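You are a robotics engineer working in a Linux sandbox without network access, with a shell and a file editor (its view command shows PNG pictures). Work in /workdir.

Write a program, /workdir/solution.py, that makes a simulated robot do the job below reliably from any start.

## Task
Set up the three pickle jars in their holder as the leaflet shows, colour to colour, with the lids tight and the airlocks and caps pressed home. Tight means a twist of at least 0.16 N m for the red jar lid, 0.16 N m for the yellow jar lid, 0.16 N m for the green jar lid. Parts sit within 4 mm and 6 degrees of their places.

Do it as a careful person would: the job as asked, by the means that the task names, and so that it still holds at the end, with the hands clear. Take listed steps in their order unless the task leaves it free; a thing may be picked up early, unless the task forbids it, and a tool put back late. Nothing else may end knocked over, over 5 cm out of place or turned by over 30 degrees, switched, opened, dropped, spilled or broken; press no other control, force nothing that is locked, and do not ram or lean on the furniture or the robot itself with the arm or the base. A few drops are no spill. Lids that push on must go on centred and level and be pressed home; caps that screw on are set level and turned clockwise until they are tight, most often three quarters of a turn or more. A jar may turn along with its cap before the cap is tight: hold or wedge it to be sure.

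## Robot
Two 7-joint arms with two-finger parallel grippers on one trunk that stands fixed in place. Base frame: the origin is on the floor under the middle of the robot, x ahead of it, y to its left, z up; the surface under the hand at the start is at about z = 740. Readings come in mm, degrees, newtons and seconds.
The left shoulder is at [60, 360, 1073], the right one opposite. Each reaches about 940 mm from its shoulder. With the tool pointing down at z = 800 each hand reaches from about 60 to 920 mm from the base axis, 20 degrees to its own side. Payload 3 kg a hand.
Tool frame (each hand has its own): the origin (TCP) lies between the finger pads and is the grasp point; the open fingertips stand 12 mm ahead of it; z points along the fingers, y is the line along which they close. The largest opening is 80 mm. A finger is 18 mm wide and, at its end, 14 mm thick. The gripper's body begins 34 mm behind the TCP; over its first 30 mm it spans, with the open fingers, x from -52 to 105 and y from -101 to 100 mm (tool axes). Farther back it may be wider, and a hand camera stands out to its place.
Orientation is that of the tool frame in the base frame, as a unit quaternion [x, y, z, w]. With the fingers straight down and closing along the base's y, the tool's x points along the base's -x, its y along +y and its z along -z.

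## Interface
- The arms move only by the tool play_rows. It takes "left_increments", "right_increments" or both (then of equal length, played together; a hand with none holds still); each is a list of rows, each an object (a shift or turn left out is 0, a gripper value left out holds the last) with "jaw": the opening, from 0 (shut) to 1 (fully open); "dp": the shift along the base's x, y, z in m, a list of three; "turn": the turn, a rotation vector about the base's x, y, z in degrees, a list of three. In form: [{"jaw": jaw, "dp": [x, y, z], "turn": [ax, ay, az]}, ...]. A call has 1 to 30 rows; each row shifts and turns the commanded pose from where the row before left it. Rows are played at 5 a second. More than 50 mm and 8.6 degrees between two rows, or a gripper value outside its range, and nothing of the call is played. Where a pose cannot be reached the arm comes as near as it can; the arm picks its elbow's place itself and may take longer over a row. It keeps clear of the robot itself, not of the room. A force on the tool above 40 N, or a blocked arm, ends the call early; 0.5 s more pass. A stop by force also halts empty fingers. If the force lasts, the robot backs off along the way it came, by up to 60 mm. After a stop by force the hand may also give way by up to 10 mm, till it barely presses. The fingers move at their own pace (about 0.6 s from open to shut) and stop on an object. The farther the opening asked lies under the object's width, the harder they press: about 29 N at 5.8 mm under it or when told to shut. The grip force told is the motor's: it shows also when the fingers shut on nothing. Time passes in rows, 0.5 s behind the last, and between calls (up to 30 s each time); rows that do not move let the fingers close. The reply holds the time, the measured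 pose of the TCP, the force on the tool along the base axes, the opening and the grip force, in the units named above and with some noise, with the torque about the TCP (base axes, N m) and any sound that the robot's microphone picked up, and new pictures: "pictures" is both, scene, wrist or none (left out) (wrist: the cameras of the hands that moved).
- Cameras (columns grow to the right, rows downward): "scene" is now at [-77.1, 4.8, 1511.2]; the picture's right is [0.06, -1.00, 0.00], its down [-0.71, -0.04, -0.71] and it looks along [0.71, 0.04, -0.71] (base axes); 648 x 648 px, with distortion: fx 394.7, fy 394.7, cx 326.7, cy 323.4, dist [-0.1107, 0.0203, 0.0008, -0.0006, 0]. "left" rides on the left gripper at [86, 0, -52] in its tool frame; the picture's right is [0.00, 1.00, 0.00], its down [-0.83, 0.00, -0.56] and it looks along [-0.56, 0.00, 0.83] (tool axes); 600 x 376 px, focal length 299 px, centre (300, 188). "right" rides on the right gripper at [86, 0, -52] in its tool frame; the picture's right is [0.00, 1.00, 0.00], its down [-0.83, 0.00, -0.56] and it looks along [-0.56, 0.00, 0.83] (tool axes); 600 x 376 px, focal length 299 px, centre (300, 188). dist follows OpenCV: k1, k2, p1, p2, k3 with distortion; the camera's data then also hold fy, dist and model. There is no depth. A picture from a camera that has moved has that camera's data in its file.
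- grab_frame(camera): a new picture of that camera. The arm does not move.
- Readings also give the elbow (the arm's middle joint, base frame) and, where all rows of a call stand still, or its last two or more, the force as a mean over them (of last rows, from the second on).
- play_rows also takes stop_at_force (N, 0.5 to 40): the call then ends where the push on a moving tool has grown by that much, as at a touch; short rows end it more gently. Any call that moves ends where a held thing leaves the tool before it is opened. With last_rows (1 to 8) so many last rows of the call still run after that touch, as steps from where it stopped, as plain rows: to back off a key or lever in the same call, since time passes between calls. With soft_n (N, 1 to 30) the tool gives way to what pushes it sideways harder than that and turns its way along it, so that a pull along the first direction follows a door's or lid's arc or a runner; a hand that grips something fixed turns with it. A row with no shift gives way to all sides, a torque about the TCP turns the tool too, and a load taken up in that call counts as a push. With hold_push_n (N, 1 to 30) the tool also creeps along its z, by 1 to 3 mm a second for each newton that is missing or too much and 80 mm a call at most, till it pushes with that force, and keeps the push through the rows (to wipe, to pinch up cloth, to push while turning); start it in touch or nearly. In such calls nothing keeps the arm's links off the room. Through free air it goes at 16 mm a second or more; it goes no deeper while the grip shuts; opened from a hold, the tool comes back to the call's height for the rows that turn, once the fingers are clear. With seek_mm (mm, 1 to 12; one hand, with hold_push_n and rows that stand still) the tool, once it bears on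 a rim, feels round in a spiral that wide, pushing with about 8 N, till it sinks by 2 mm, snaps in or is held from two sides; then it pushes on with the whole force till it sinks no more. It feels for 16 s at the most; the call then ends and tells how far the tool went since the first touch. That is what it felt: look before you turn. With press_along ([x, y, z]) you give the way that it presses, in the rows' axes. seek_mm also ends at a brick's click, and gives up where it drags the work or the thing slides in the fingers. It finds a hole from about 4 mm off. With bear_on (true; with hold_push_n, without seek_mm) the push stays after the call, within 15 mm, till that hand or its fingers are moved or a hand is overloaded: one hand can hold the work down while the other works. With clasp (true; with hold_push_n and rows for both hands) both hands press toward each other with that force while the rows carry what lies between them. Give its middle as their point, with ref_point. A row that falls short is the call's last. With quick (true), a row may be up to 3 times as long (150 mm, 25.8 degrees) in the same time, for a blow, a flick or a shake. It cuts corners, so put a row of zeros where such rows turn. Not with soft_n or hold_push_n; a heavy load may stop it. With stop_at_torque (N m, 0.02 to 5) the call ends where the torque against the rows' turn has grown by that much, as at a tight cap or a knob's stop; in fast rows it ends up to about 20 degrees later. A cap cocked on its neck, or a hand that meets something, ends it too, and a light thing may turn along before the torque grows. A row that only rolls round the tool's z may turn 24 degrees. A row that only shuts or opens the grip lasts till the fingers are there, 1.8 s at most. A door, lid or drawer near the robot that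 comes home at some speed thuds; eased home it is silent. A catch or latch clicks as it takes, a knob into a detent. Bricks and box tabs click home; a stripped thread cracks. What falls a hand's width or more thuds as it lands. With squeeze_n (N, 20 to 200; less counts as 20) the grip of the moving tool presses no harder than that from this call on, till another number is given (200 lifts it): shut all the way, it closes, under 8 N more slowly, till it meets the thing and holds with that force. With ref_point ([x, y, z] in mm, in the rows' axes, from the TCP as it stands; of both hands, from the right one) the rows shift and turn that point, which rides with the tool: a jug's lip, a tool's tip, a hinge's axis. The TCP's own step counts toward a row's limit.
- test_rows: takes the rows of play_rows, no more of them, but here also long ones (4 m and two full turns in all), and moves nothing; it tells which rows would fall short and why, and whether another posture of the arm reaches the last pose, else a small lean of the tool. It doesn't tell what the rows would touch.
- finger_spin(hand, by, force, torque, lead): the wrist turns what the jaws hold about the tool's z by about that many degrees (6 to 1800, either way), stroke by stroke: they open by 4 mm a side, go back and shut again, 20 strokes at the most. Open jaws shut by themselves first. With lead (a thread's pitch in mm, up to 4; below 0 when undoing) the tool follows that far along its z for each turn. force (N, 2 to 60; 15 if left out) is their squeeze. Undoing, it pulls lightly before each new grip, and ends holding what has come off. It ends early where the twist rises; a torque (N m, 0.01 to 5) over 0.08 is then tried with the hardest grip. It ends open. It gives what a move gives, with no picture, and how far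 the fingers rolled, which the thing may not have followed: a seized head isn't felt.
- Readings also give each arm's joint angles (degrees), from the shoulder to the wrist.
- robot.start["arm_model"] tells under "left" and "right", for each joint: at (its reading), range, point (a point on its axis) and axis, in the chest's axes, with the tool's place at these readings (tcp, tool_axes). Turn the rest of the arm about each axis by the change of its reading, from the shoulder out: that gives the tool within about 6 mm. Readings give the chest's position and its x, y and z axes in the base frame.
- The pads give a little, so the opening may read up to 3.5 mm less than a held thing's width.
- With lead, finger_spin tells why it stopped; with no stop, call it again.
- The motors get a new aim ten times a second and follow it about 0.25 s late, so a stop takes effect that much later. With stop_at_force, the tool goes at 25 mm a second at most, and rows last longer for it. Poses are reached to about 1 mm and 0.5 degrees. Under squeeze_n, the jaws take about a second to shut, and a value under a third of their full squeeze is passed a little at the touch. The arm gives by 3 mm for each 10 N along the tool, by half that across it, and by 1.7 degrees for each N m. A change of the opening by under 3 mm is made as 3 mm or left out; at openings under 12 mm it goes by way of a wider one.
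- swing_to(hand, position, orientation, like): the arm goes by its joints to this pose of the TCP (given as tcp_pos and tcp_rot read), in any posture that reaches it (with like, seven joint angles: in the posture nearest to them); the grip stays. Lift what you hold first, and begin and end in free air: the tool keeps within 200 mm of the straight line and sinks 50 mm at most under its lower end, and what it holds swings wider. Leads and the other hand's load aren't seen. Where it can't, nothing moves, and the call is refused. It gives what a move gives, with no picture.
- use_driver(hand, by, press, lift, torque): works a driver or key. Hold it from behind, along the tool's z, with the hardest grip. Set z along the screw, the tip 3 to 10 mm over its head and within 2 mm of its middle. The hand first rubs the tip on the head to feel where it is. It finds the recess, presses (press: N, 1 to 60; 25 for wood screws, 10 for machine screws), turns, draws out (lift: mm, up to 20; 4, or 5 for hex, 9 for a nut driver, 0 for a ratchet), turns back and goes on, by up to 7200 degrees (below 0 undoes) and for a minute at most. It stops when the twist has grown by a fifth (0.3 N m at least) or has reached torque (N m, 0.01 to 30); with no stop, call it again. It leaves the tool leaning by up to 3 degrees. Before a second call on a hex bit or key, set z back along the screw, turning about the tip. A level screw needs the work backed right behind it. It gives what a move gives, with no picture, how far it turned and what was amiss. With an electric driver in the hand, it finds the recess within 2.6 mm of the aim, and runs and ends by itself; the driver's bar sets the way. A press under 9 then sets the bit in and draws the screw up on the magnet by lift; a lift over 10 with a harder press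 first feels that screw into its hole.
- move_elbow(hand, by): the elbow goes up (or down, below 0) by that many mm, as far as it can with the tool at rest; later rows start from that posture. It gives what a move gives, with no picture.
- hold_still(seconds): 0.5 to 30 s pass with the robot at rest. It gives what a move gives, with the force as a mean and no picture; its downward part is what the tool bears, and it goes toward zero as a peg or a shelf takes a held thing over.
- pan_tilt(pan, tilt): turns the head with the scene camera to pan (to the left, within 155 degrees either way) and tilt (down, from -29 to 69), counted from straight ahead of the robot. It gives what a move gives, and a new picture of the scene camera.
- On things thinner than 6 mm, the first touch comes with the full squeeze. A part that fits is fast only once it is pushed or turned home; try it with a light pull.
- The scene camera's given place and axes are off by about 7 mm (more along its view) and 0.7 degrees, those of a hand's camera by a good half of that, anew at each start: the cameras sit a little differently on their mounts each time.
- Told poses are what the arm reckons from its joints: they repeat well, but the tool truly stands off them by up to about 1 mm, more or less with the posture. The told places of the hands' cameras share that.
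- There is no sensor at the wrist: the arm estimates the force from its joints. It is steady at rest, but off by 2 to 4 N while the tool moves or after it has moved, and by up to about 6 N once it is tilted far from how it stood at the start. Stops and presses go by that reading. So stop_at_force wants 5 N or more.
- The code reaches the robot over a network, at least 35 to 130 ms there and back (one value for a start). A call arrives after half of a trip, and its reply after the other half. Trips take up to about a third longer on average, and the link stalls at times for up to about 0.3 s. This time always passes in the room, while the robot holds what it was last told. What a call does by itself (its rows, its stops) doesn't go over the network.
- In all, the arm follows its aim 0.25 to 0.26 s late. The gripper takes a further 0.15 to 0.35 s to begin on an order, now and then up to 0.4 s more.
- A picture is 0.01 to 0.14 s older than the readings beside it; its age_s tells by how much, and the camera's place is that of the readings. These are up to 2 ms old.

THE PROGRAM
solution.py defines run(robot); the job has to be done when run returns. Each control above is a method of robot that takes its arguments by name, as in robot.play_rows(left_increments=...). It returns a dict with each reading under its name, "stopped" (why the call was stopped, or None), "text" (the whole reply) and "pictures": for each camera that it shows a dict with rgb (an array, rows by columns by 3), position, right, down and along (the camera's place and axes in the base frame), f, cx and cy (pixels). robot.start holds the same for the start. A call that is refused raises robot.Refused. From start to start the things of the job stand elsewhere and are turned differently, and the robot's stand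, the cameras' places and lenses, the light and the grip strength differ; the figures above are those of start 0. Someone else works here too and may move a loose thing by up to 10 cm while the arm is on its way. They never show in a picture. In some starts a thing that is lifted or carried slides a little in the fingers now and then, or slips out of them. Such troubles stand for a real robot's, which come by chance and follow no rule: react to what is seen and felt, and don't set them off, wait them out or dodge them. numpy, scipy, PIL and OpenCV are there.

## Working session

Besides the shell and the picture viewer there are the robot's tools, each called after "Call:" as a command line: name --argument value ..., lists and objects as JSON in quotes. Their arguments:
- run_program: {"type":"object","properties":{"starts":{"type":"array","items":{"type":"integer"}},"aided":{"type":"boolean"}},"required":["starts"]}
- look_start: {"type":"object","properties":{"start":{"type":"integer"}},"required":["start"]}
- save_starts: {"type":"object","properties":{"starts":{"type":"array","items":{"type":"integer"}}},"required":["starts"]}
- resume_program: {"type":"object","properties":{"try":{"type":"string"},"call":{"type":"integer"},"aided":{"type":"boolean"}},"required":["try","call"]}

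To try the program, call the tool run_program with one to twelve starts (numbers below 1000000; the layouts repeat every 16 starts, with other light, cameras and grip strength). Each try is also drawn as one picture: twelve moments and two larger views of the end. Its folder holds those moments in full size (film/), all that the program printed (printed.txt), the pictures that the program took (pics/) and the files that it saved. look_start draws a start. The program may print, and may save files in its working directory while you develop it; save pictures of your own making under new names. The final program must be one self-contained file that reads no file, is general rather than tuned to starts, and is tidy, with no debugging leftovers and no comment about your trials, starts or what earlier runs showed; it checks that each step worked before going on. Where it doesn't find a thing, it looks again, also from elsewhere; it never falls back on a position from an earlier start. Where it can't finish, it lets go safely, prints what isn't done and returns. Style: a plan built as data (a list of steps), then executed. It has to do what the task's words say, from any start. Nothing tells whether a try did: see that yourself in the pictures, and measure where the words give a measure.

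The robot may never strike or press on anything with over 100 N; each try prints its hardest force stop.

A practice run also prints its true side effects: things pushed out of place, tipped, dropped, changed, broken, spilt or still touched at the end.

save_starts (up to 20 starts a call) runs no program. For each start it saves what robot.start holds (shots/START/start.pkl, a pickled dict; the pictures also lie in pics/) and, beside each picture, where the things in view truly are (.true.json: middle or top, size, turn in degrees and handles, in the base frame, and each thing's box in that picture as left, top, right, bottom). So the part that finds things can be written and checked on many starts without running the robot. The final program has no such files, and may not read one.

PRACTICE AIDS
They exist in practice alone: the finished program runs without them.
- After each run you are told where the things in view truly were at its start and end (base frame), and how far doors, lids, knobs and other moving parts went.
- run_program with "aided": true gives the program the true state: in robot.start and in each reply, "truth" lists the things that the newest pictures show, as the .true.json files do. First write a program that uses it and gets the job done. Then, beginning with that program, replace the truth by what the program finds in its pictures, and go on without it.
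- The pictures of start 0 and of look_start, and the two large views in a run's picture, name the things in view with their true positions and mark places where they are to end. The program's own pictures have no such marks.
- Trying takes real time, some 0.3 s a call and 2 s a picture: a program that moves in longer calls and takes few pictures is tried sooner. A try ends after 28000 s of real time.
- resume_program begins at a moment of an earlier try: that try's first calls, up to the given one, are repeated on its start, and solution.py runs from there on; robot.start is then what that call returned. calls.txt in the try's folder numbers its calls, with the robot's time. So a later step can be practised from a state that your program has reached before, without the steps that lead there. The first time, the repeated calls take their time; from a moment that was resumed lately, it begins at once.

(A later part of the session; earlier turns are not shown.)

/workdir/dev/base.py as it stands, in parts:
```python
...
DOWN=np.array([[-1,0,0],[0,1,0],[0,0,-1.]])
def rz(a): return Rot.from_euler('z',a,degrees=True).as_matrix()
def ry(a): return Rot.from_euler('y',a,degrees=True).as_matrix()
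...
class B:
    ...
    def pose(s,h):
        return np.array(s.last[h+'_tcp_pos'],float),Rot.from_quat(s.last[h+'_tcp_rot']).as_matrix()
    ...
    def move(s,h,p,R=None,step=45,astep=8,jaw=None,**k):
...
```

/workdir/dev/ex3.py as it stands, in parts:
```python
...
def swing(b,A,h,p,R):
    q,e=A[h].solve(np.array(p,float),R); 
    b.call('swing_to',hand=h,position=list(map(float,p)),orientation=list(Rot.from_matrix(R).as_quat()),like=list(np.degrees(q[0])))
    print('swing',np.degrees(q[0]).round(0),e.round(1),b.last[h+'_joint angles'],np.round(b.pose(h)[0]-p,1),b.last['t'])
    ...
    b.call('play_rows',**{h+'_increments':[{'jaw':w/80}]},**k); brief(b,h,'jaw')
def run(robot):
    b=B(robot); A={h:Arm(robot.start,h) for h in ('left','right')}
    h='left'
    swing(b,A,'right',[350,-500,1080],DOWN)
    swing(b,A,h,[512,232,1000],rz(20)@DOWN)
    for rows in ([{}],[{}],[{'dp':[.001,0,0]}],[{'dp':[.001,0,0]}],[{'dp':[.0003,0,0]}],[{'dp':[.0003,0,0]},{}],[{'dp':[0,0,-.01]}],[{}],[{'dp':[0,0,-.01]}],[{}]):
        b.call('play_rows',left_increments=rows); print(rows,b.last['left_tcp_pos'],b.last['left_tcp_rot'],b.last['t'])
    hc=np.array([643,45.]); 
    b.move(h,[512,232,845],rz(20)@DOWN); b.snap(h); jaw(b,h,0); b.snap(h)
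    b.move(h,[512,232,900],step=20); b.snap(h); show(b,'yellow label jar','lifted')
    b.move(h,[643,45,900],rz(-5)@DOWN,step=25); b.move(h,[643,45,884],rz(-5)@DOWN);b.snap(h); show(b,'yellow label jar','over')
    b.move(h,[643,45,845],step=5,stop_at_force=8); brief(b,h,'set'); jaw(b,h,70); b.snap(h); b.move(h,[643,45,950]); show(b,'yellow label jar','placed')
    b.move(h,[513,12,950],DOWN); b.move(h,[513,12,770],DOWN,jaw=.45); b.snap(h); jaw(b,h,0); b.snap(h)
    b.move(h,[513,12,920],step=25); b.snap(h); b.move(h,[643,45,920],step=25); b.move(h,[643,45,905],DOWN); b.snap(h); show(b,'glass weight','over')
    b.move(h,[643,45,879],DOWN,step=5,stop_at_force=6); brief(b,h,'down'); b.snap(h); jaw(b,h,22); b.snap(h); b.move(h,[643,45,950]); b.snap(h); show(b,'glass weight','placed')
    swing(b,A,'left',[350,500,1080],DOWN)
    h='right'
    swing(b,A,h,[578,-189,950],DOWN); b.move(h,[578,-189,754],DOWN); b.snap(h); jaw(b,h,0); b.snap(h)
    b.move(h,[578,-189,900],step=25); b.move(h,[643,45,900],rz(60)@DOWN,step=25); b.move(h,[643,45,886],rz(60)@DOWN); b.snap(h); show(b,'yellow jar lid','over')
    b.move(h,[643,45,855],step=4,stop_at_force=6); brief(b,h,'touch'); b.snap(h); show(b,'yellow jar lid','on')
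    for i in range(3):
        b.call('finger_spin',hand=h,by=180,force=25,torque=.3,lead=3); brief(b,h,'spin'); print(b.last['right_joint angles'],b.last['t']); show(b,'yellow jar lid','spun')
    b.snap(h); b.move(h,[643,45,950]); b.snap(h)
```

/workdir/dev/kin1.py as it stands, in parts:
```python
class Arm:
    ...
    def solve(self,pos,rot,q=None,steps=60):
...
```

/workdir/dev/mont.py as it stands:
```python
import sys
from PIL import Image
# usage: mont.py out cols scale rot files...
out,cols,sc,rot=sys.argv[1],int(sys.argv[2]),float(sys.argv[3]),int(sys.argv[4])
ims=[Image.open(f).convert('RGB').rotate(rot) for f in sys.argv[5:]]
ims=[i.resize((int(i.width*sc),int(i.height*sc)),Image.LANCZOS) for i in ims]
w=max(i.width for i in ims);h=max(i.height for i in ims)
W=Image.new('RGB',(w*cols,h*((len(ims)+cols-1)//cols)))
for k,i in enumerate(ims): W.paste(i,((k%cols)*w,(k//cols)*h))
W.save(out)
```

```bash
cd /workdir; R=runs/008_start7; head -32 $R/printed.txt | cut -c1-150  ; ls $R/pics | grep png | grep -v scene | tr '\n' ' '; P=$R/pics;  python3 dev/mont.py /tmp/a.png 3 0.85 180 $(ls $P/*right.png | sed -n '2p;3p;5p;6p;8p;9p;11p;13p;14p')
```

```text
True
move right [ 560 -100 1040] err [ 0.2  0.7 -0.3] 0.12 None F [1.8, 0.3, 0.7] t 108.0
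swing [ 18.  -6.  -1. 156.  90.  28.  50.] [0.] [17.8, -5.7, -0.6, 156.0, 90.2, 27.9, 50.5] [0.8 0.2 0.4] 111.6
move right [ 458.7 -216.8  808. ] err [-0.5 -0.1 -0.5] 0.14 None F [2.8, 2.1, 1.3] t 112.8
move right [ 458.7 -216.8  758. ] err [-0.5 -0.6 -0.7] 0.03 None F [-0.4, 4.1, 0.3] t 114.3
   jaw [458.2, -217.5, 757.3] w 31.6 g 29.7 F [-0.2, 4.0, 0.2] T [-0.29, -0.01, -0.14] | None | []
move right [ 458.7 -216.8  988. ] err [0.8 0.4 0.9] 0.12 None F [2.5, 2.0, -0.3] t 118.1
[-1.87938524 -0.68404029 57.        ]
swing [ 75.  30. -45. 120. -16. -10.  41.] [0.] [75.7, 29.9, -44.4, 120.0, -10.5, -9.9, 35.7] [0.4 0.5 0. ] 122.4
move right [638.1  46.3 939. ] err [ 0.1 -0.6  0. ] 0.41 None F [2.0, 1.2, -1.2] t 124.0
  TRUTH over [([639.0, 46.0, 926.0], -160.0, 0, [881.0, 971.0])]
   press [637.8, 46.0, 936.6] w 31.6 g 29.7 F [1.1, 0.6, -0.6] T [0.05, -0.03, 0.09] | None | []
   press [637.6, 45.8, 933.0] w 31.6 g 30.0 F [2.5, 2.1, -0.9] T [-0.13, 0.13, 0.11] | None | []
   press [637.8, 45.8, 930.0] w 31.6 g 30.0 F [2.9, 2.2, -0.3] T [-0.22, 0.22, 0.08] | None | []
   press [637.7, 46.2, 927.5] w 31.6 g 29.7 F [3.0, 2.4, 0.5] T [-0.13, 0.2, 0.23] | None | []
  TRUTH  [([639.0, 47.0, 914.0], -160.0, 0, [869.0, 960.0])]
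   press [638.1, 46.0, 924.1] w 31.6 g 30.4 F [2.4, 2.8, -2.2] T [-0.18, 0.02, 0.15] | None | []
   press [637.9, 46.4, 921.8] w 31.6 g 30.1 F [2.3, 3.0, 0.6] T [-0.21, 0.0, 0.2] | None | []
  TRUTH  [([639.0, 47.0, 909.0], -160.0, 0, [864.0, 954.0])]
   press [637.8, 46.4, 921.7] w 31.6 g 29.6 F [1.9, 2.8, 4.7] T [-0.21, 0.0, 0.2] | None | []
  TRUTH  [([639.0, 47.0, 909.0], -160.0, 0, [864.0, 954.0])]
   press [637.9, 46.7, 921.6] w 31.6 g 30.0 F [1.9, 2.4, 10.4] T [-0.24, 0.01, 0.2] | None | []
  TRUTH  [([639.0, 47.0, 909.0], -160.0, 0, [863.0, 954.0])]
   press [638.0, 46.5, 921.4] w 31.6 g 30.3 F [1.3, 3.4, 15.8] T [-0.23, -0.04, 0.13] | None | []
   jaw [637.7, 46.4, 921.8] w 59.5 g 0.0 F [1.3, 1.9, -1.1] T [-0.22, -0.03, 0.15] | None | []
move right [608.9  35.9 967.5] err [-0.2 -0.8 -9.7] 0.78 None F [2.9, 2.9, -0.8] t 137.9
  TRUTH in [([639.0, 47.0, 909.0], -160.0, 0, [864.0, 954.0])]
move right [ 608.9   35.9 1077.5] err [-0.2  0.7 -0.4] 0.1 None F [2.2, 1.3, -0.4] t 139.1
swing [  7. -15.  -0. 156.  -0.  40.   7.] [0.] [7.2, -15.3, -0.3, 155.6, -0.2, 39.7, 7.1] [ 0.2  0.3 -0.2] 142.3
move right [ 450 -313  754] err [ 0.4  0.1 -0.4] 0.16 None F [0.4, 0.7, -0.1] t 143.9
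   jaw [449.9, -313.2, 754.2] w 37.2 g 29.7 F [1.1, 0.7, -0.5] T [-0.21, 0.14, -0.07] | None | []
move right [ 450 -313  990] err [-0.3 -0.7  0.3] 0.23 stopped in row 10 (right hand): the held thing left the tool; the commanded pose is now the meas
085_right.png 087_right.png 089_right.png 091_right.png 094_right.png 096_right.png 098_right.png 113_right.png 115_right.png 117_right.png 122_right.png 125_right.png 129_right.png 149_right.png 151_right.png 153_right.png 
```

View /tmp/a.png

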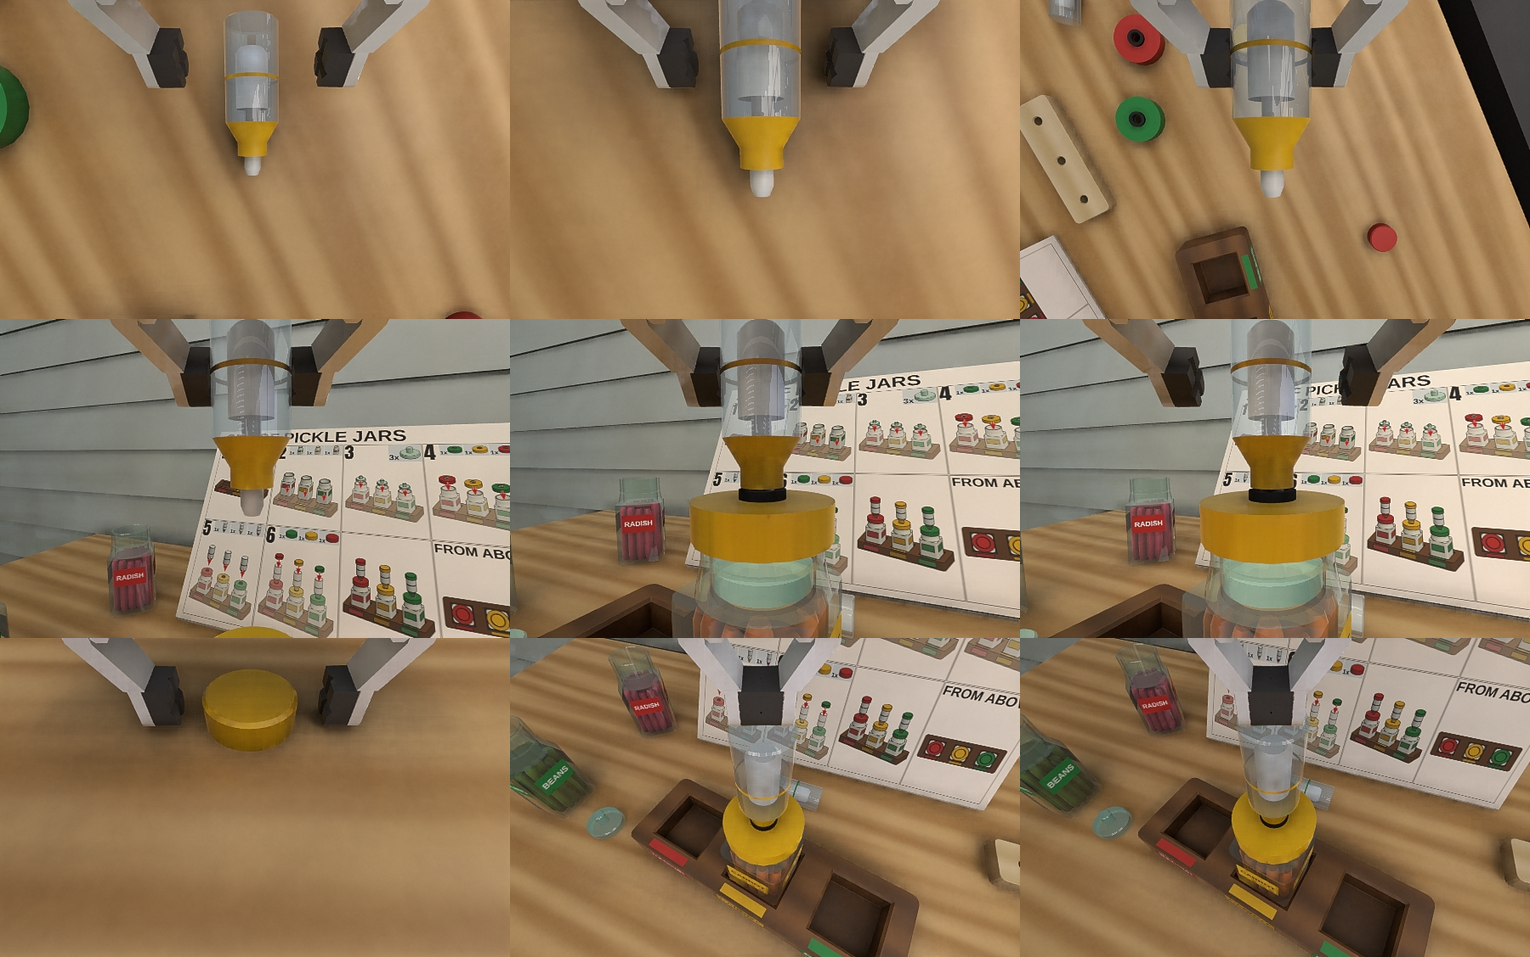

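```bash
cd /workdir
python3 - <<'E'
s=open('/workdir/dev/ex3.py').read()
head=s[:s.index('def run(robot)')]
open('/workdir/dev/ex5.py','w').write(head+'''
import io,contextlib
def tool(y,t): return rz(y)@ry(t)@DOWN
CAM=np.array([86,0,-52.]); ALONG=np.array([-.5615,0,.8275])
def run(robot):
  log=[]
  with contextlib.redirect_stdout(io.StringIO()):
    b=B(robot); A={h:Arm(robot.start,h) for h in ('left','right')}
    truth=robot.start['truth']; allt={}
    def snap(h,tag):
        p=b.snap(h); log.append(dict(tag=tag,hand=h,pic=p,tcp=b.pose(h),width=b.last[h+'_width']))
        for t in b.last['truth']: allt[(t['name'],tuple(t['centre']))]=t
    def ok(h,p,R):
        q,e=A[h].solve(np.array(p,float),R); return e[0]<1 and (q[0]>A[h].low+.1).all() and (q[0]<A[h].high-.1).all()
    for h in A: b.move(h,b.pose(h)[0]*[1,1,0]+[0,0,1100])
    for h,s in (('left',1),('right',-1)):
        for x,y in ((600,130),(600,420),(340,420),(340,130)):
            if h=='left': b.move('right',[400,-430,1100])
            swing(b,A,h,[x,s*y+30,1100],tool(0,8)); snap(h,'survey')
        swing(b,A,h,[350,s*500,1100],DOWN)
    H=[t for t in truth if 'holder' in t['name']][0]; c=np.array(H['centre'])+[0,0,17]
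    for h,s in (('left',1),('right',-1)):
        d=c-A[h].point[0]; az=np.degrees(np.arctan2(d[1],d[0]))
        for y,t,dist in ((0,-15,330),(90,0,330),(180,0,330),(-90,0,330),(180,25,260),(0,0,290)):
            R=tool(az+y,t); p=c-R@(CAM+dist*ALONG); p[2]=max(p[2],960)
            for k in range(12):
                if ok(h,p,R) and p[0]<800: break
                p=p-15*d*[1,1,0]/np.linalg.norm(d[:2])
            else: continue
            try: swing(b,A,h,p,R); snap(h,'calib')
            except robot.Refused as e: log.append(dict(tag='refused',why=str(e)))
        b.move(h,b.pose(h)[0]*[1,1,0]+[0,0,1050])
        for t in truth:
            c2=np.array(t['centre'])
            if (c2[1]>0)!=(s>0) or t['name'] in ('oak jar holder','pickle leaflet'): continue
            d2=c2-A[h].point[0]; az=np.degrees(np.arctan2(d2[1],d2[0])); R=tool(az,0); p=c2*[1,1,0]+[0,0,930]
            for k in range(12):
                if ok(h,p,R) and p[0]<800: break
                p=p-15*d2*[1,1,0]/np.linalg.norm(d2[:2])
            b.move(h,p,R); snap(h,'hover')
        b.move(h,b.pose(h)[0]*[1,1,0]+[0,0,1100])
        swing(b,A,h,[350,s*500,1100],DOWN)
  pickle.dump(dict(log=log,truth=list(allt.values())),open('data.pkl','wb'))
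  print(len(log),[l['why'] for l in log if l['tag']=='refused'])
''')
E
cat dev/base.py dev/kin1.py dev/ex5.py > solution.py
```

```text
(no output)
```

Call:
run_program --starts '[0,3,4,5,10,15]' --aided true

```text
start 0: the program ran to its end; ended at 130 s after 84 calls; force stops 0; side effects: none; picture: runs/009_start0/film.png
truly, at the start (base frame, mm): oak jar holder middle [564.0, -9.0, 757.0], turned -170.0 degrees; red label jar middle [814.0, 361.0, 799.0], turned 54.0 degrees; glass weight middle [557.0, 517.0, 753.0], turned 91.0 degrees; yellow label jar middle [742.0, 121.0, 799.0], turned 92.0 degrees; glass weight middle [714.0, 252.0, 753.0], turned -163.0 degrees; green label jar middle [696.0, 344.0, 799.0], turned -75.0 degrees; glass weight middle [549.0, 225.0, 753.0], turned 53.0 degrees; red jar lid middle [694.0, -164.0, 750.0], turned 144.0 degrees; red airlock middle [561.0, -368.0, 756.0], turned -78.0 degrees; red airlock cap middle [443.0, -212.0, 746.0], turned -82.0 degrees; yellow jar lid middle [542.0, -145.0, 750.0], turned 28.0 degrees; yellow airlock middle [899.0, -361.0, 756.0], turned -48.0 degrees; yellow airlock cap middle [805.0, -38.0, 746.0], turned 82.0 degrees; green jar lid middle [601.0, -298.0, 750.0], turned 46.0 degrees; green airlock middle [716.0, -424.0, 756.0], turned 118.0 degrees; green airlock cap middle [777.0, 37.0, 746.0], turned 180.0 degrees
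truly, at the end (base frame, mm): oak jar holder middle [564.0, -9.0, 757.0], turned -170.0 degrees; red label jar middle [814.0, 361.0, 799.0], turned 54.0 degrees; glass weight middle [557.0, 517.0, 753.0], turned 91.0 degrees; yellow label jar middle [742.0, 121.0, 799.0], turned 92.0 degrees; glass weight middle [714.0, 252.0, 753.0], turned -163.0 degrees; green label jar middle [696.0, 344.0, 799.0], turned -75.0 degrees; glass weight middle [549.0, 225.0, 753.0], turned 53.0 degrees; red jar lid middle [694.0, -164.0, 750.0], turned 144.0 degrees; red airlock middle [561.0, -368.0, 756.0], turned -78.0 degrees; red airlock cap middle [443.0, -212.0, 746.0], turned -82.0 degrees; yellow jar lid middle [542.0, -145.0, 750.0], turned 28.0 degrees; yellow airlock middle [899.0, -361.0, 756.0], turned -48.0 degrees; yellow airlock cap middle [805.0, -38.0, 746.0], turned 82.0 degrees; green jar lid middle [601.0, -298.0, 750.0], turned 46.0 degrees; green airlock middle [716.0, -424.0, 756.0], turned 118.0 degrees; green airlock cap middle [777.0, 37.0, 746.0], turned 180.0 degrees
35 []

start 3: the program ran to its end; ended at 131 s after 84 calls; force stops 0; side effects: none; picture: runs/009_start3/film.png
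truly, at the start (base frame, mm): oak jar holder middle [767.0, 112.0, 757.0], turned 83.0 degrees; red label jar middle [878.0, 421.0, 799.0], turned 141.0 degrees; glass weight middle [739.0, 374.0, 753.0], turned -14.0 degrees; yellow label jar middle [611.0, 413.0, 799.0], turned -137.0 degrees; glass weight middle [652.0, 278.0, 753.0], turned 151.0 degrees; green label jar middle [535.0, 253.0, 799.0], turned -131.0 degrees; glass weight middle [945.0, 295.0, 753.0], turned -56.0 degrees; red jar lid middle [437.0, -134.0, 750.0], turned -29.0 degrees; red airlock middle [514.0, -344.0, 756.0], turned 8.0 degrees; red airlock cap middle [649.0, 105.0, 746.0], turned -153.0 degrees; yellow jar lid middle [510.0, 60.0, 750.0], turned -99.0 degrees; yellow airlock middle [666.0, -99.0, 756.0], turned 169.0 degrees; yellow airlock cap middle [626.0, 6.0, 746.0], turned -59.0 degrees; green jar lid middle [598.0, -229.0, 750.0], turned 53.0 degrees; green airlock middle [830.0, -132.0, 756.0], turned 95.0 degrees; green airlock cap middle [802.0, -385.0, 746.0], turned 40.0 degrees
truly, at the end (base frame, mm): oak jar holder middle [767.0, 112.0, 757.0], turned 83.0 degrees; red label jar middle [878.0, 421.0, 799.0], turned 141.0 degrees; glass weight middle [739.0, 374.0, 753.0], turned -14.0 degrees; yellow label jar middle [611.0, 413.0, 799.0], turned -137.0 degrees; glass weight middle [652.0, 278.0, 753.0], turned 151.0 degrees; green label jar middle [535.0, 253.0, 799.0], turned -131.0 degrees; glass weight middle [945.0, 295.0, 753.0], turned -56.0 degrees; red jar lid middle [437.0, -134.0, 750.0], turned -29.0 degrees; red airlock middle [514.0, -344.0, 756.0], turned 8.0 degrees; red airlock cap middle [649.0, 105.0, 746.0], turned -153.0 degrees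; yellow jar lid middle [510.0, 60.0, 750.0], turned -99.0 degrees; yellow airlock middle [666.0, -99.0, 756.0], turned 169.0 degrees; yellow airlock cap middle [626.0, 6.0, 746.0], turned -59.0 degrees; green jar lid middle [598.0, -229.0, 750.0], turned 53.0 degrees; green airlock middle [830.0, -132.0, 756.0], turned 95.0 degrees; green airlock cap middle [802.0, -385.0, 746.0], turned 40.0 degrees
35 []

start 4: the program ran to its end; ended at 128 s after 84 calls; force stops 0; side effects: none; picture: runs/009_start4/film.png
truly, at the start (base frame, mm): oak jar holder middle [640.0, 120.0, 757.0], turned -90.0 degrees; red label jar middle [487.0, 358.0, 799.0], turned -94.0 degrees; glass weight middle [534.0, 49.0, 753.0], turned 65.0 degrees; yellow label jar middle [872.0, 457.0, 799.0], turned 121.0 degrees; glass weight middle [593.0, 338.0, 753.0], turned -160.0 degrees; green label jar middle [685.0, 358.0, 799.0], turned -9.0 degrees; glass weight middle [776.0, 79.0, 753.0], turned 3.0 degrees; red jar lid middle [579.0, -212.0, 750.0], turned -12.0 degrees; red airlock middle [780.0, -8.0, 756.0], turned -126.0 degrees; red airlock cap middle [532.0, -88.0, 746.0], turned -106.0 degrees; yellow jar lid middle [469.0, 184.0, 750.0], turned -40.0 degrees; yellow airlock middle [719.0, -13.0, 756.0], turned 55.0 degrees; yellow airlock cap middle [921.0, -183.0, 746.0], turned 111.0 degrees; green jar lid middle [408.0, -115.0, 750.0], turned 113.0 degrees; green airlock middle [719.0, -348.0, 756.0], turned -68.0 degrees; green airlock cap middle [641.0, -410.0, 746.0], turned 0.0 degrees
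truly, at the end (base frame, mm): oak jar holder middle [640.0, 120.0, 757.0], turned -90.0 degrees; red label jar middle [487.0, 358.0, 799.0], turned -94.0 degrees; glass weight middle [534.0, 49.0, 753.0], turned 65.0 degrees; yellow label jar middle [872.0, 457.0, 799.0], turned 121.0 degrees; glass weight middle [593.0, 338.0, 753.0], turned -160.0 degrees; green label jar middle [685.0, 358.0, 799.0], turned -9.0 degrees; glass weight middle [776.0, 79.0, 753.0], turned 3.0 degrees; red jar lid middle [579.0, -212.0, 750.0], turned -12.0 degrees; red airlock middle [780.0, -8.0, 756.0], turned -126.0 degrees; red airlock cap middle [532.0, -88.0, 746.0], turned -106.0 degrees; yellow jar lid middle [469.0, 184.0, 750.0], turned -40.0 degrees; yellow airlock middle [719.0, -13.0, 756.0], turned 55.0 degrees; yellow airlock cap middle [921.0, -183.0, 746.0], turned 111.0 degrees; green jar lid middle [408.0, -115.0, 750.0], turned 113.0 degrees; green airlock middle [719.0, -348.0, 756.0], turned -68.0 degrees; green airlock cap middle [641.0, -410.0, 746.0], turned 0.0 degrees
35 []

start 5: the program ran to its end; ended at 121 s after 84 calls; force stops 0; side effects: none; picture: runs/009_start5/film.png
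truly, at the start (base frame, mm): oak jar holder middle [690.0, 70.0, 757.0], turned -90.0 degrees; red label jar middle [515.0, 127.0, 799.0], turned 164.0 degrees; glass weight middle [591.0, 343.0, 753.0], turned -51.0 degrees; yellow label jar middle [944.0, 412.0, 799.0], turned -80.0 degrees; glass weight middle [672.0, 387.0, 753.0], turned 144.0 degrees; green label jar middle [775.0, 287.0, 799.0], turned -147.0 degrees; glass weight middle [812.0, 114.0, 753.0], turned 164.0 degrees; red jar lid middle [464.0, -139.0, 750.0], turned -56.0 degrees; red airlock middle [555.0, -22.0, 756.0], turned 125.0 degrees; red airlock cap middle [648.0, 261.0, 746.0], turned -164.0 degrees; yellow jar lid middle [596.0, -149.0, 750.0], turned 87.0 degrees; yellow airlock middle [783.0, -380.0, 756.0], turned -87.0 degrees; yellow airlock cap middle [715.0, -362.0, 746.0], turned 101.0 degrees; green jar lid middle [658.0, -244.0, 750.0], turned -110.0 degrees; green airlock middle [561.0, -255.0, 756.0], turned -115.0 degrees; green airlock cap middle [628.0, -383.0, 746.0], turned 57.0 degrees
truly, at the end (base frame, mm): oak jar holder middle [690.0, 70.0, 757.0], turned -90.0 degrees; red label jar middle [515.0, 127.0, 799.0], turned 164.0 degrees; glass weight middle [591.0, 343.0, 753.0], turned -51.0 degrees; yellow label jar middle [944.0, 412.0, 799.0], turned -80.0 degrees; glass weight middle [672.0, 387.0, 753.0], turned 144.0 degrees; green label jar middle [775.0, 287.0, 799.0], turned -147.0 degrees; glass weight middle [812.0, 114.0, 753.0], turned 164.0 degrees; red jar lid middle [464.0, -139.0, 750.0], turned -56.0 degrees; red airlock middle [555.0, -22.0, 756.0], turned 125.0 degrees; red airlock cap middle [648.0, 261.0, 746.0], turned -164.0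 degrees; yellow jar lid middle [596.0, -149.0, 750.0], turned 87.0 degrees; yellow airlock middle [783.0, -380.0, 756.0], turned -87.0 degrees; yellow airlock cap middle [715.0, -362.0, 746.0], turned 101.0 degrees; green jar lid middle [658.0, -244.0, 750.0], turned -110.0 degrees; green airlock middle [561.0, -255.0, 756.0], turned -115.0 degrees; green airlock cap middle [628.0, -383.0, 746.0], turned 57.0 degrees
35 []

start 10: the program ran to its end; ended at 124 s after 84 calls; force stops 0; side effects: none; picture: runs/009_start10/film.png
truly, at the start (base frame, mm): oak jar holder middle [622.0, -10.0, 757.0], turned -91.0 degrees; red label jar middle [508.0, 159.0, 799.0], turned -106.0 degrees; glass weight middle [489.0, 333.0, 753.0], turned -119.0 degrees; yellow label jar middle [649.0, 457.0, 799.0], turned -92.0 degrees; glass weight middle [438.0, 38.0, 753.0], turned 136.0 degrees; green label jar middle [635.0, 269.0, 799.0], turned -34.0 degrees; glass weight middle [730.0, 255.0, 753.0], turned 128.0 degrees; red jar lid middle [518.0, -440.0, 750.0], turned 113.0 degrees; red airlock middle [734.0, -154.0, 756.0], turned -40.0 degrees; red airlock cap middle [576.0, -261.0, 746.0], turned 149.0 degrees; yellow jar lid middle [735.0, 62.0, 750.0], turned -165.0 degrees; yellow airlock middle [505.0, -131.0, 756.0], turned -21.0 degrees; yellow airlock cap middle [658.0, -350.0, 746.0], turned 97.0 degrees; green jar lid middle [482.0, -230.0, 750.0], turned 149.0 degrees; green airlock middle [504.0, -59.0, 756.0], turned 105.0 degrees; green airlock cap middle [915.0, -393.0, 746.0], turned 121.0 degrees
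truly, at the end (base frame, mm): oak jar holder middle [622.0, -10.0, 757.0], turned -91.0 degrees; red label jar middle [508.0, 159.0, 799.0], turned -106.0 degrees; glass weight middle [489.0, 333.0, 753.0], turned -119.0 degrees; yellow label jar middle [649.0, 457.0, 799.0], turned -92.0 degrees; glass weight middle [438.0, 38.0, 753.0], turned 136.0 degrees; green label jar middle [635.0, 269.0, 799.0], turned -34.0 degrees; glass weight middle [730.0, 255.0, 753.0], turned 128.0 degrees; red jar lid middle [518.0, -440.0, 750.0], turned 113.0 degrees; red airlock middle [734.0, -154.0, 756.0], turned -40.0 degrees; red airlock cap middle [576.0, -261.0, 746.0], turned 149.0 degrees; yellow jar lid middle [735.0, 62.0, 750.0], turned -165.0 degrees; yellow airlock middle [505.0, -131.0, 756.0], turned -21.0 degrees; yellow airlock cap middle [658.0, -350.0, 746.0], turned 97.0 degrees; green jar lid middle [482.0, -230.0, 750.0], turned 149.0 degrees; green airlock middle [504.0, -59.0, 756.0], turned 105.0 degrees; green airlock cap middle [915.0, -393.0, 746.0], turned 121.0 degrees
35 []

start 15: the program ran to its end; ended at 130 s after 84 calls; force stops 0; side effects: none; picture: runs/009_start15/film.png
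truly, at the start (base frame, mm): oak jar holder middle [635.0, 173.0, 757.0], turned 179.0 degrees; red label jar middle [853.0, 327.0, 799.0], turned 66.0 degrees; glass weight middle [573.0, 545.0, 753.0], turned 44.0 degrees; yellow label jar middle [472.0, 369.0, 799.0], turned 101.0 degrees; glass weight middle [728.0, 395.0, 753.0], turned -61.0 degrees; green label jar middle [639.0, 412.0, 799.0], turned -118.0 degrees; glass weight middle [608.0, 309.0, 753.0], turned -110.0 degrees; red jar lid middle [505.0, -29.0, 750.0], turned -46.0 degrees; red airlock middle [855.0, 141.0, 756.0], turned 2.0 degrees; red airlock cap middle [848.0, 69.0, 746.0], turned -102.0 degrees; yellow jar lid middle [736.0, -148.0, 750.0], turned -169.0 degrees; yellow airlock middle [729.0, 9.0, 756.0], turned -30.0 degrees; yellow airlock cap middle [611.0, -125.0, 746.0], turned -36.0 degrees; green jar lid middle [728.0, -253.0, 750.0], turned -18.0 degrees; green airlock middle [644.0, 16.0, 756.0], turned 86.0 degrees; green airlock cap middle [756.0, -341.0, 746.0], turned -63.0 degrees
truly, at the end (base frame, mm): oak jar holder middle [635.0, 173.0, 757.0], turned 179.0 degrees; red label jar middle [853.0, 327.0, 799.0], turned 66.0 degrees; glass weight middle [573.0, 545.0, 753.0], turned 44.0 degrees; yellow label jar middle [472.0, 369.0, 799.0], turned 101.0 degrees; glass weight middle [728.0, 395.0, 753.0], turned -61.0 degrees; green label jar middle [639.0, 412.0, 799.0], turned -118.0 degrees; glass weight middle [608.0, 309.0, 753.0], turned -110.0 degrees; red jar lid middle [505.0, -29.0, 750.0], turned -46.0 degrees; red airlock middle [855.0, 141.0, 756.0], turned 2.0 degrees; red airlock cap middle [848.0, 69.0, 746.0], turned -102.0 degrees; yellow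 jar lid middle [736.0, -148.0, 750.0], turned -169.0 degrees; yellow airlock middle [729.0, 9.0, 756.0], turned -30.0 degrees; yellow airlock cap middle [611.0, -125.0, 746.0], turned -36.0 degrees; green jar lid middle [728.0, -253.0, 750.0], turned -18.0 degrees; green airlock middle [644.0, 16.0, 756.0], turned 86.0 degrees; green airlock cap middle [756.0, -341.0, 746.0], turned -63.0 degrees
35 []
```

```bash
cd /workdir; ls runs/009_start0
cat > /tmp/c2.py <<'E'
import pickle,numpy as np,cv2
from PIL import Image
d=pickle.load(open('runs/009_start5/data.pkl','rb'))
for s in (0,3,4,5,10,15):
    print([ (t['name'][:7],t['centre'],t['size'],t['yaw'],t['tilt'],t['foot_top_z']) for t in pickle.load(open(f'runs/009_start{s}/data.pkl','rb'))['truth'] if t['name'] in('pickle leaflet','airlock rack')])
rows=[]
for i in (0,3,10):
    l=d['log'][i if i<10 else 4]; im=l['pic']['rgb'][::-1,::-1].astype(np.float32)
    L=np.log(cv2.GaussianBlur(im,(0,0),0.7)+6); a=L[...,0]-L[...,1]-.23; b=L[...,2]-L[...,1]+.45
    vis=np.dstack([128+a*200,128-a*130-b*130,128+b*200]).clip(0,255)
    rows.append(np.hstack([im,vis]))
Image.fromarray(np.vstack(rows).astype(np.uint8)).save('/tmp/a.png')
E
python3 /tmp/c2.py
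```

```text
calls.txt
data.pkl
film
film.png
pics
printed.txt
solution.py
[('pickle ', [948.0, 79.0, 873.0], [420.0, 193.0, 265.0], -91.0, 0, [740.0, 1005.0]), ('airlock', [790.0, -230.0, 749.0], [170.0, 52.0, 18.0], -90.0, 0, [740.0, 758.0])]
[('airlock', [790.0, -230.0, 749.0], [170.0, 52.0, 18.0], -90.0, 0, [740.0, 758.0]), ('pickle ', [973.0, 29.0, 873.0], [420.0, 193.0, 265.0], -87.0, 0, [740.0, 1005.0])]
[]
[]
[]
[]
```

View /tmp/a.png

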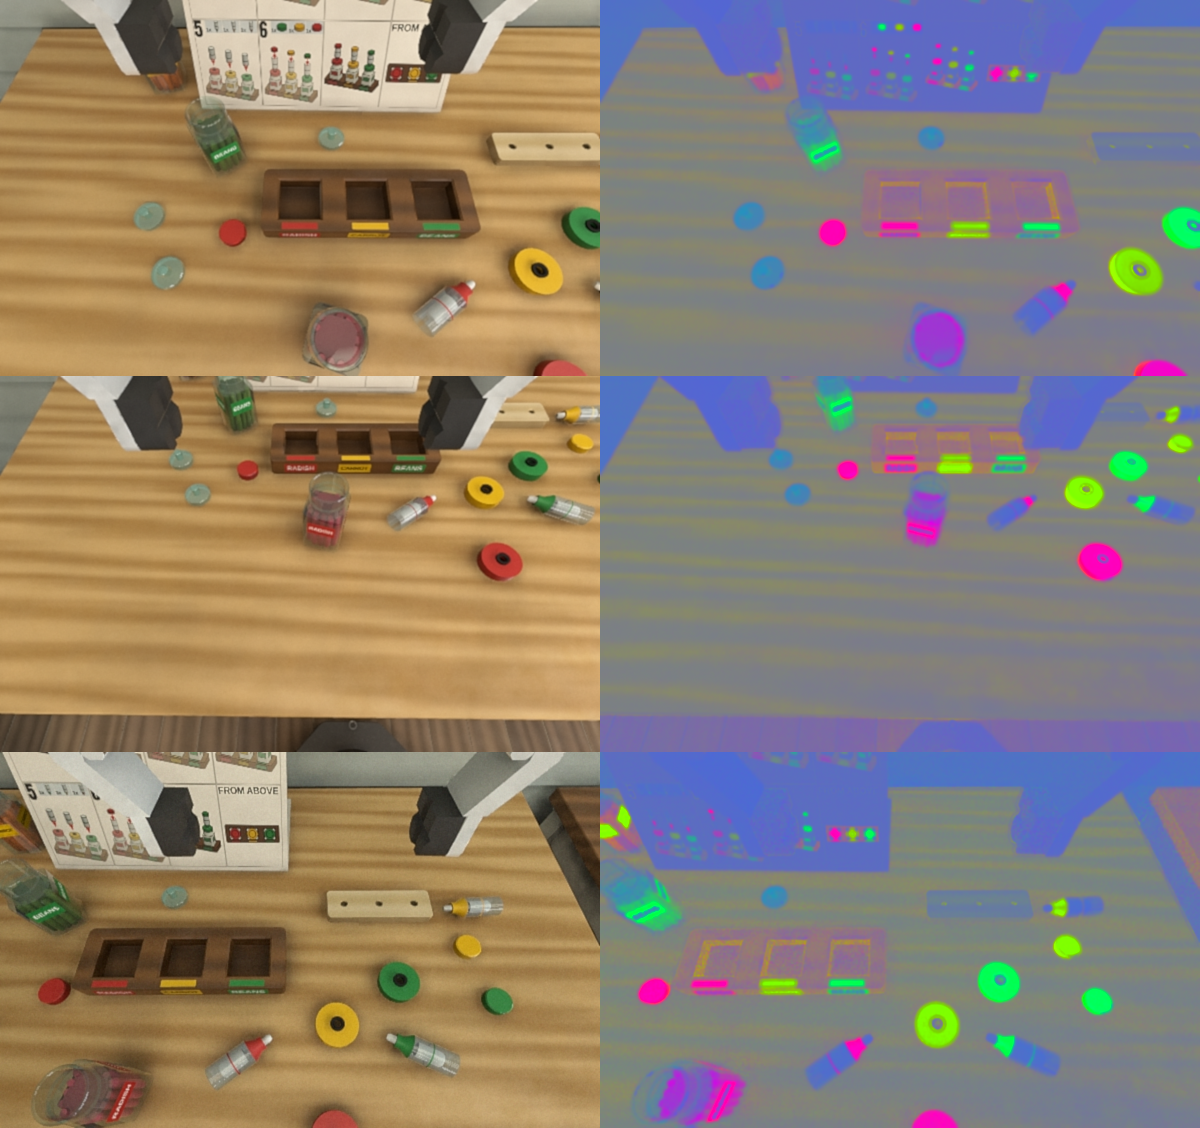

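```bash
cd /workdir; cat > /tmp/c3.py <<'E'
import pickle,numpy as np,cv2
pts={}
for s in (0,3,4,5,10,15):
    d=pickle.load(open(f'runs/009_start{s}/data.pkl','rb'))
    ref={}
    for h in ('left','right'):
        A=[]
        for l in d['log']:
            if l['hand']==h and l['tag']=='survey':
                L=np.log(cv2.GaussianBlur(l['pic']['rgb'].astype(np.float32),(0,0),.7)+6); A.append(np.median(np.dstack([L[...,0]-L[...,1],L[...,2]-L[...,1],L[...,1]])[:270].reshape(-1,3),0))
        ref[h]=np.median(A,0)
        if s==0: print(np.round(A,2).tolist())
    for l in d['log']:
        p=l['pic']; L=np.log(cv2.GaussianBlur(p['rgb'].astype(np.float32),(0,0),.7)+6); ch=np.dstack([L[...,0]-L[...,1],L[...,2]-L[...,1],L[...,1]])-ref[l['hand']]
        def add(k,P,far=420):
            q=np.array(P)-p['position']; z=q@p['along']; u,v=p['f']*(q@p['right'])/z+300,p['f']*(q@p['down'])/z+188
            if 30<z<far and 5<u<595 and 5<v<270: pts.setdefault(k,[]).append(ch[int(v),int(u)])
        for t in d['truth']+[dict(name='rack',centre=[790,-230,749],yaw=-90)]:
            n=t['name']; c=np.array(t['centre'],float)
            if n.endswith('label jar'):
                for k in range(4):
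                    a=np.radians(t['yaw']+90*k); e=np.array([np.cos(a),np.sin(a),0]); f=np.array([-e[1],e[0],0]); v=p['position']-c-29*e
                    if v@e/np.linalg.norm(v)>.45:
                        for x in (-10,0,10):
                            for z in (-8,7): add(n[:3]+' label',c+29*e+f*x+[0,0,z])
                            add(n[:3]+' below',c+29*e+f*x+[0,0,-22]); add(n[:3]+' above',c+29*e+f*x+[0,0,20])
                add('neck',c+[0,0,59])
            if n=='glass weight':
                for a in range(6): add('weight',c+[12*np.cos(a),12*np.sin(a),-4],600)
            if n.endswith('airlock'): add('airlock',c,600)
            if n=='rack':
                for y in (-70,-30,30,70): add('rack',c+[0,y,9],600)
            if n=='oak jar holder':
                a=np.radians(t['yaw']); e=np.array([np.cos(a),np.sin(a),0]); f=np.array([-e[1],e[0],0])
                for x in (-138,-47,47,138): add('oak',c+e*x+[0,0,17],600)
                for x,k in ((-95,'r'),(0,'y'),(95,'g')): add('mark'+k,c+e*x-f*40+[0,0,17],600)
            if n.endswith('lid'): add('grommet',c+[7.5,0,9],250); add(n[:3]+' lid',c+[19,0,5],600)
        for y in range(0,200,20): add('leaflet',[915,y,770],600)
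        for y in range(-400,400,40):
            for x in (320,340,355): add('table',[x,y,740],600)
for k,v in sorted(pts.items()):
    v=np.array(v); print('%-10s %4d'%(k,len(v)),*['%s[%5.2f %5.2f %5.2f %5.2f %5.2f]'%(n,*np.percentile(v[:,i],[5,20,50,80,95])) for i,n in enumerate('abl')])
E
python3 /tmp/c3.py
```

```text
[[0.23000000417232513, -0.4099999964237213, 4.889999866485596], [0.2199999988079071, -0.38999998569488525, 4.940000057220459], [0.20999999344348907, -0.3799999952316284, 4.940000057220459], [0.23000000417232513, -0.4000000059604645, 4.929999828338623]]
[[0.2199999988079071, -0.4099999964237213, 4.860000133514404], [0.23000000417232513, -0.38999998569488525, 4.789999961853027], [0.23000000417232513, -0.3799999952316284, 4.889999866485596], [0.2199999988079071, -0.4000000059604645, 4.96999979019165]]
airlock     235 a[-0.36 -0.24 -0.23 -0.19  0.17] b[-0.08  0.29  0.35  0.37  0.38] l[-0.45 -0.08  0.18  0.30  0.42]
gre above    88 a[-0.85 -0.49 -0.35 -0.27 -0.17] b[-0.25 -0.17  0.01  0.14  0.21] l[-0.94 -0.74 -0.51 -0.32 -0.20]
gre below   126 a[-0.66 -0.37 -0.25 -0.16 -0.09] b[-0.27 -0.18 -0.10 -0.03  0.03] l[-0.96 -0.79 -0.63 -0.46 -0.31]
gre label   209 a[-1.04 -0.73 -0.40 -0.27 -0.17] b[-0.33 -0.25 -0.06  0.16  0.26] l[-0.84 -0.64 -0.38 -0.00  0.31]
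gre lid      66 a[-1.08 -1.06 -1.02 -0.85 -0.73] b[-0.27 -0.25 -0.22 -0.13 -0.06] l[-0.14 -0.09 -0.04  0.05  0.13]
grommet      38 a[-0.98 -0.28 -0.16 -0.04  0.11] b[-0.74 -0.17  0.29  0.34  0.36] l[-1.39 -1.21 -1.09 -0.72 -0.07]
leaflet     317 a[-0.22 -0.17 -0.15 -0.12  0.15] b[ 0.08  0.26  0.30  0.31  0.33] l[-0.75 -0.07  0.20  0.35  0.41]
markg       112 a[-1.05 -0.97 -0.80 -0.48 -0.06] b[-0.25 -0.22 -0.16 -0.09  0.06] l[-0.44 -0.23 -0.08  0.01  0.06]
markr       116 a[ 0.17  0.42  0.71  0.81  0.87] b[ 0.04  0.13  0.25  0.29  0.31] l[-0.96 -0.85 -0.76 -0.61 -0.51]
marky       121 a[-0.01  0.00  0.01  0.04  0.11] b[-1.05 -0.92 -0.69 -0.43 -0.13] l[-0.62 -0.15  0.12  0.22  0.29]
neck         73 a[-0.32 -0.18 -0.12 -0.04  0.16] b[-0.01  0.04  0.11  0.17  0.38] l[-0.53 -0.36 -0.17 -0.07  0.01]
oak         448 a[ 0.03  0.06  0.10  0.11  0.13] b[-0.04 -0.02  0.02  0.11  0.16] l[-0.75 -0.65 -0.53 -0.36 -0.24]
rack        243 a[-0.10 -0.09 -0.08  0.01  0.04] b[-0.10 -0.05  0.06  0.10  0.15] l[-0.19 -0.05  0.10  0.19  0.28]
red above   105 a[ 0.02  0.21  0.35  0.68  0.91] b[ 0.15  0.22  0.33  0.40  0.47] l[-1.21 -1.09 -0.83 -0.55 -0.40]
red below   108 a[ 0.18  0.25  0.33  0.42  0.62] b[ 0.11  0.18  0.26  0.35  0.42] l[-1.00 -0.91 -0.80 -0.67 -0.55]
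red label   206 a[ 0.03  0.21  0.39  0.96  1.05] b[ 0.13  0.19  0.26  0.32  0.38] l[-1.40 -1.18 -0.86 -0.25  0.10]
red lid      68 a[ 0.53  0.68  0.85  0.90  0.92] b[ 0.23  0.25  0.28  0.31  0.34] l[-1.01 -0.91 -0.81 -0.64 -0.45]
table      1588 a[-0.03 -0.02 -0.00  0.01  0.03] b[-0.06 -0.03  0.01  0.04  0.06] l[-0.05  0.02  0.10  0.18  0.25]
weight     1383 a[-0.42 -0.36 -0.30 -0.28 -0.24] b[ 0.19  0.23  0.24  0.26  0.29] l[-0.20 -0.09  0.01  0.09  0.21]
yel above    60 a[ 0.13  0.21  0.26  0.29  0.32] b[-0.25 -0.20 -0.13 -0.03  0.04] l[-0.89 -0.78 -0.63 -0.50 -0.30]
yel below    79 a[ 0.07  0.20  0.27  0.30  0.33] b[-0.27 -0.21 -0.13 -0.05  0.13] l[-0.90 -0.81 -0.66 -0.51 -0.28]
yel label   141 a[ 0.04  0.05  0.07  0.13  0.23] b[-1.64 -1.50 -1.36 -0.95 -0.24] l[-0.60 -0.40 -0.10 -0.01  0.03]
yel lid     104 a[-0.02  0.00  0.01  0.02  0.03] b[-1.24 -1.18 -0.97 -0.59 -0.44] l[ 0.03  0.12  0.19  0.25  0.31]
```

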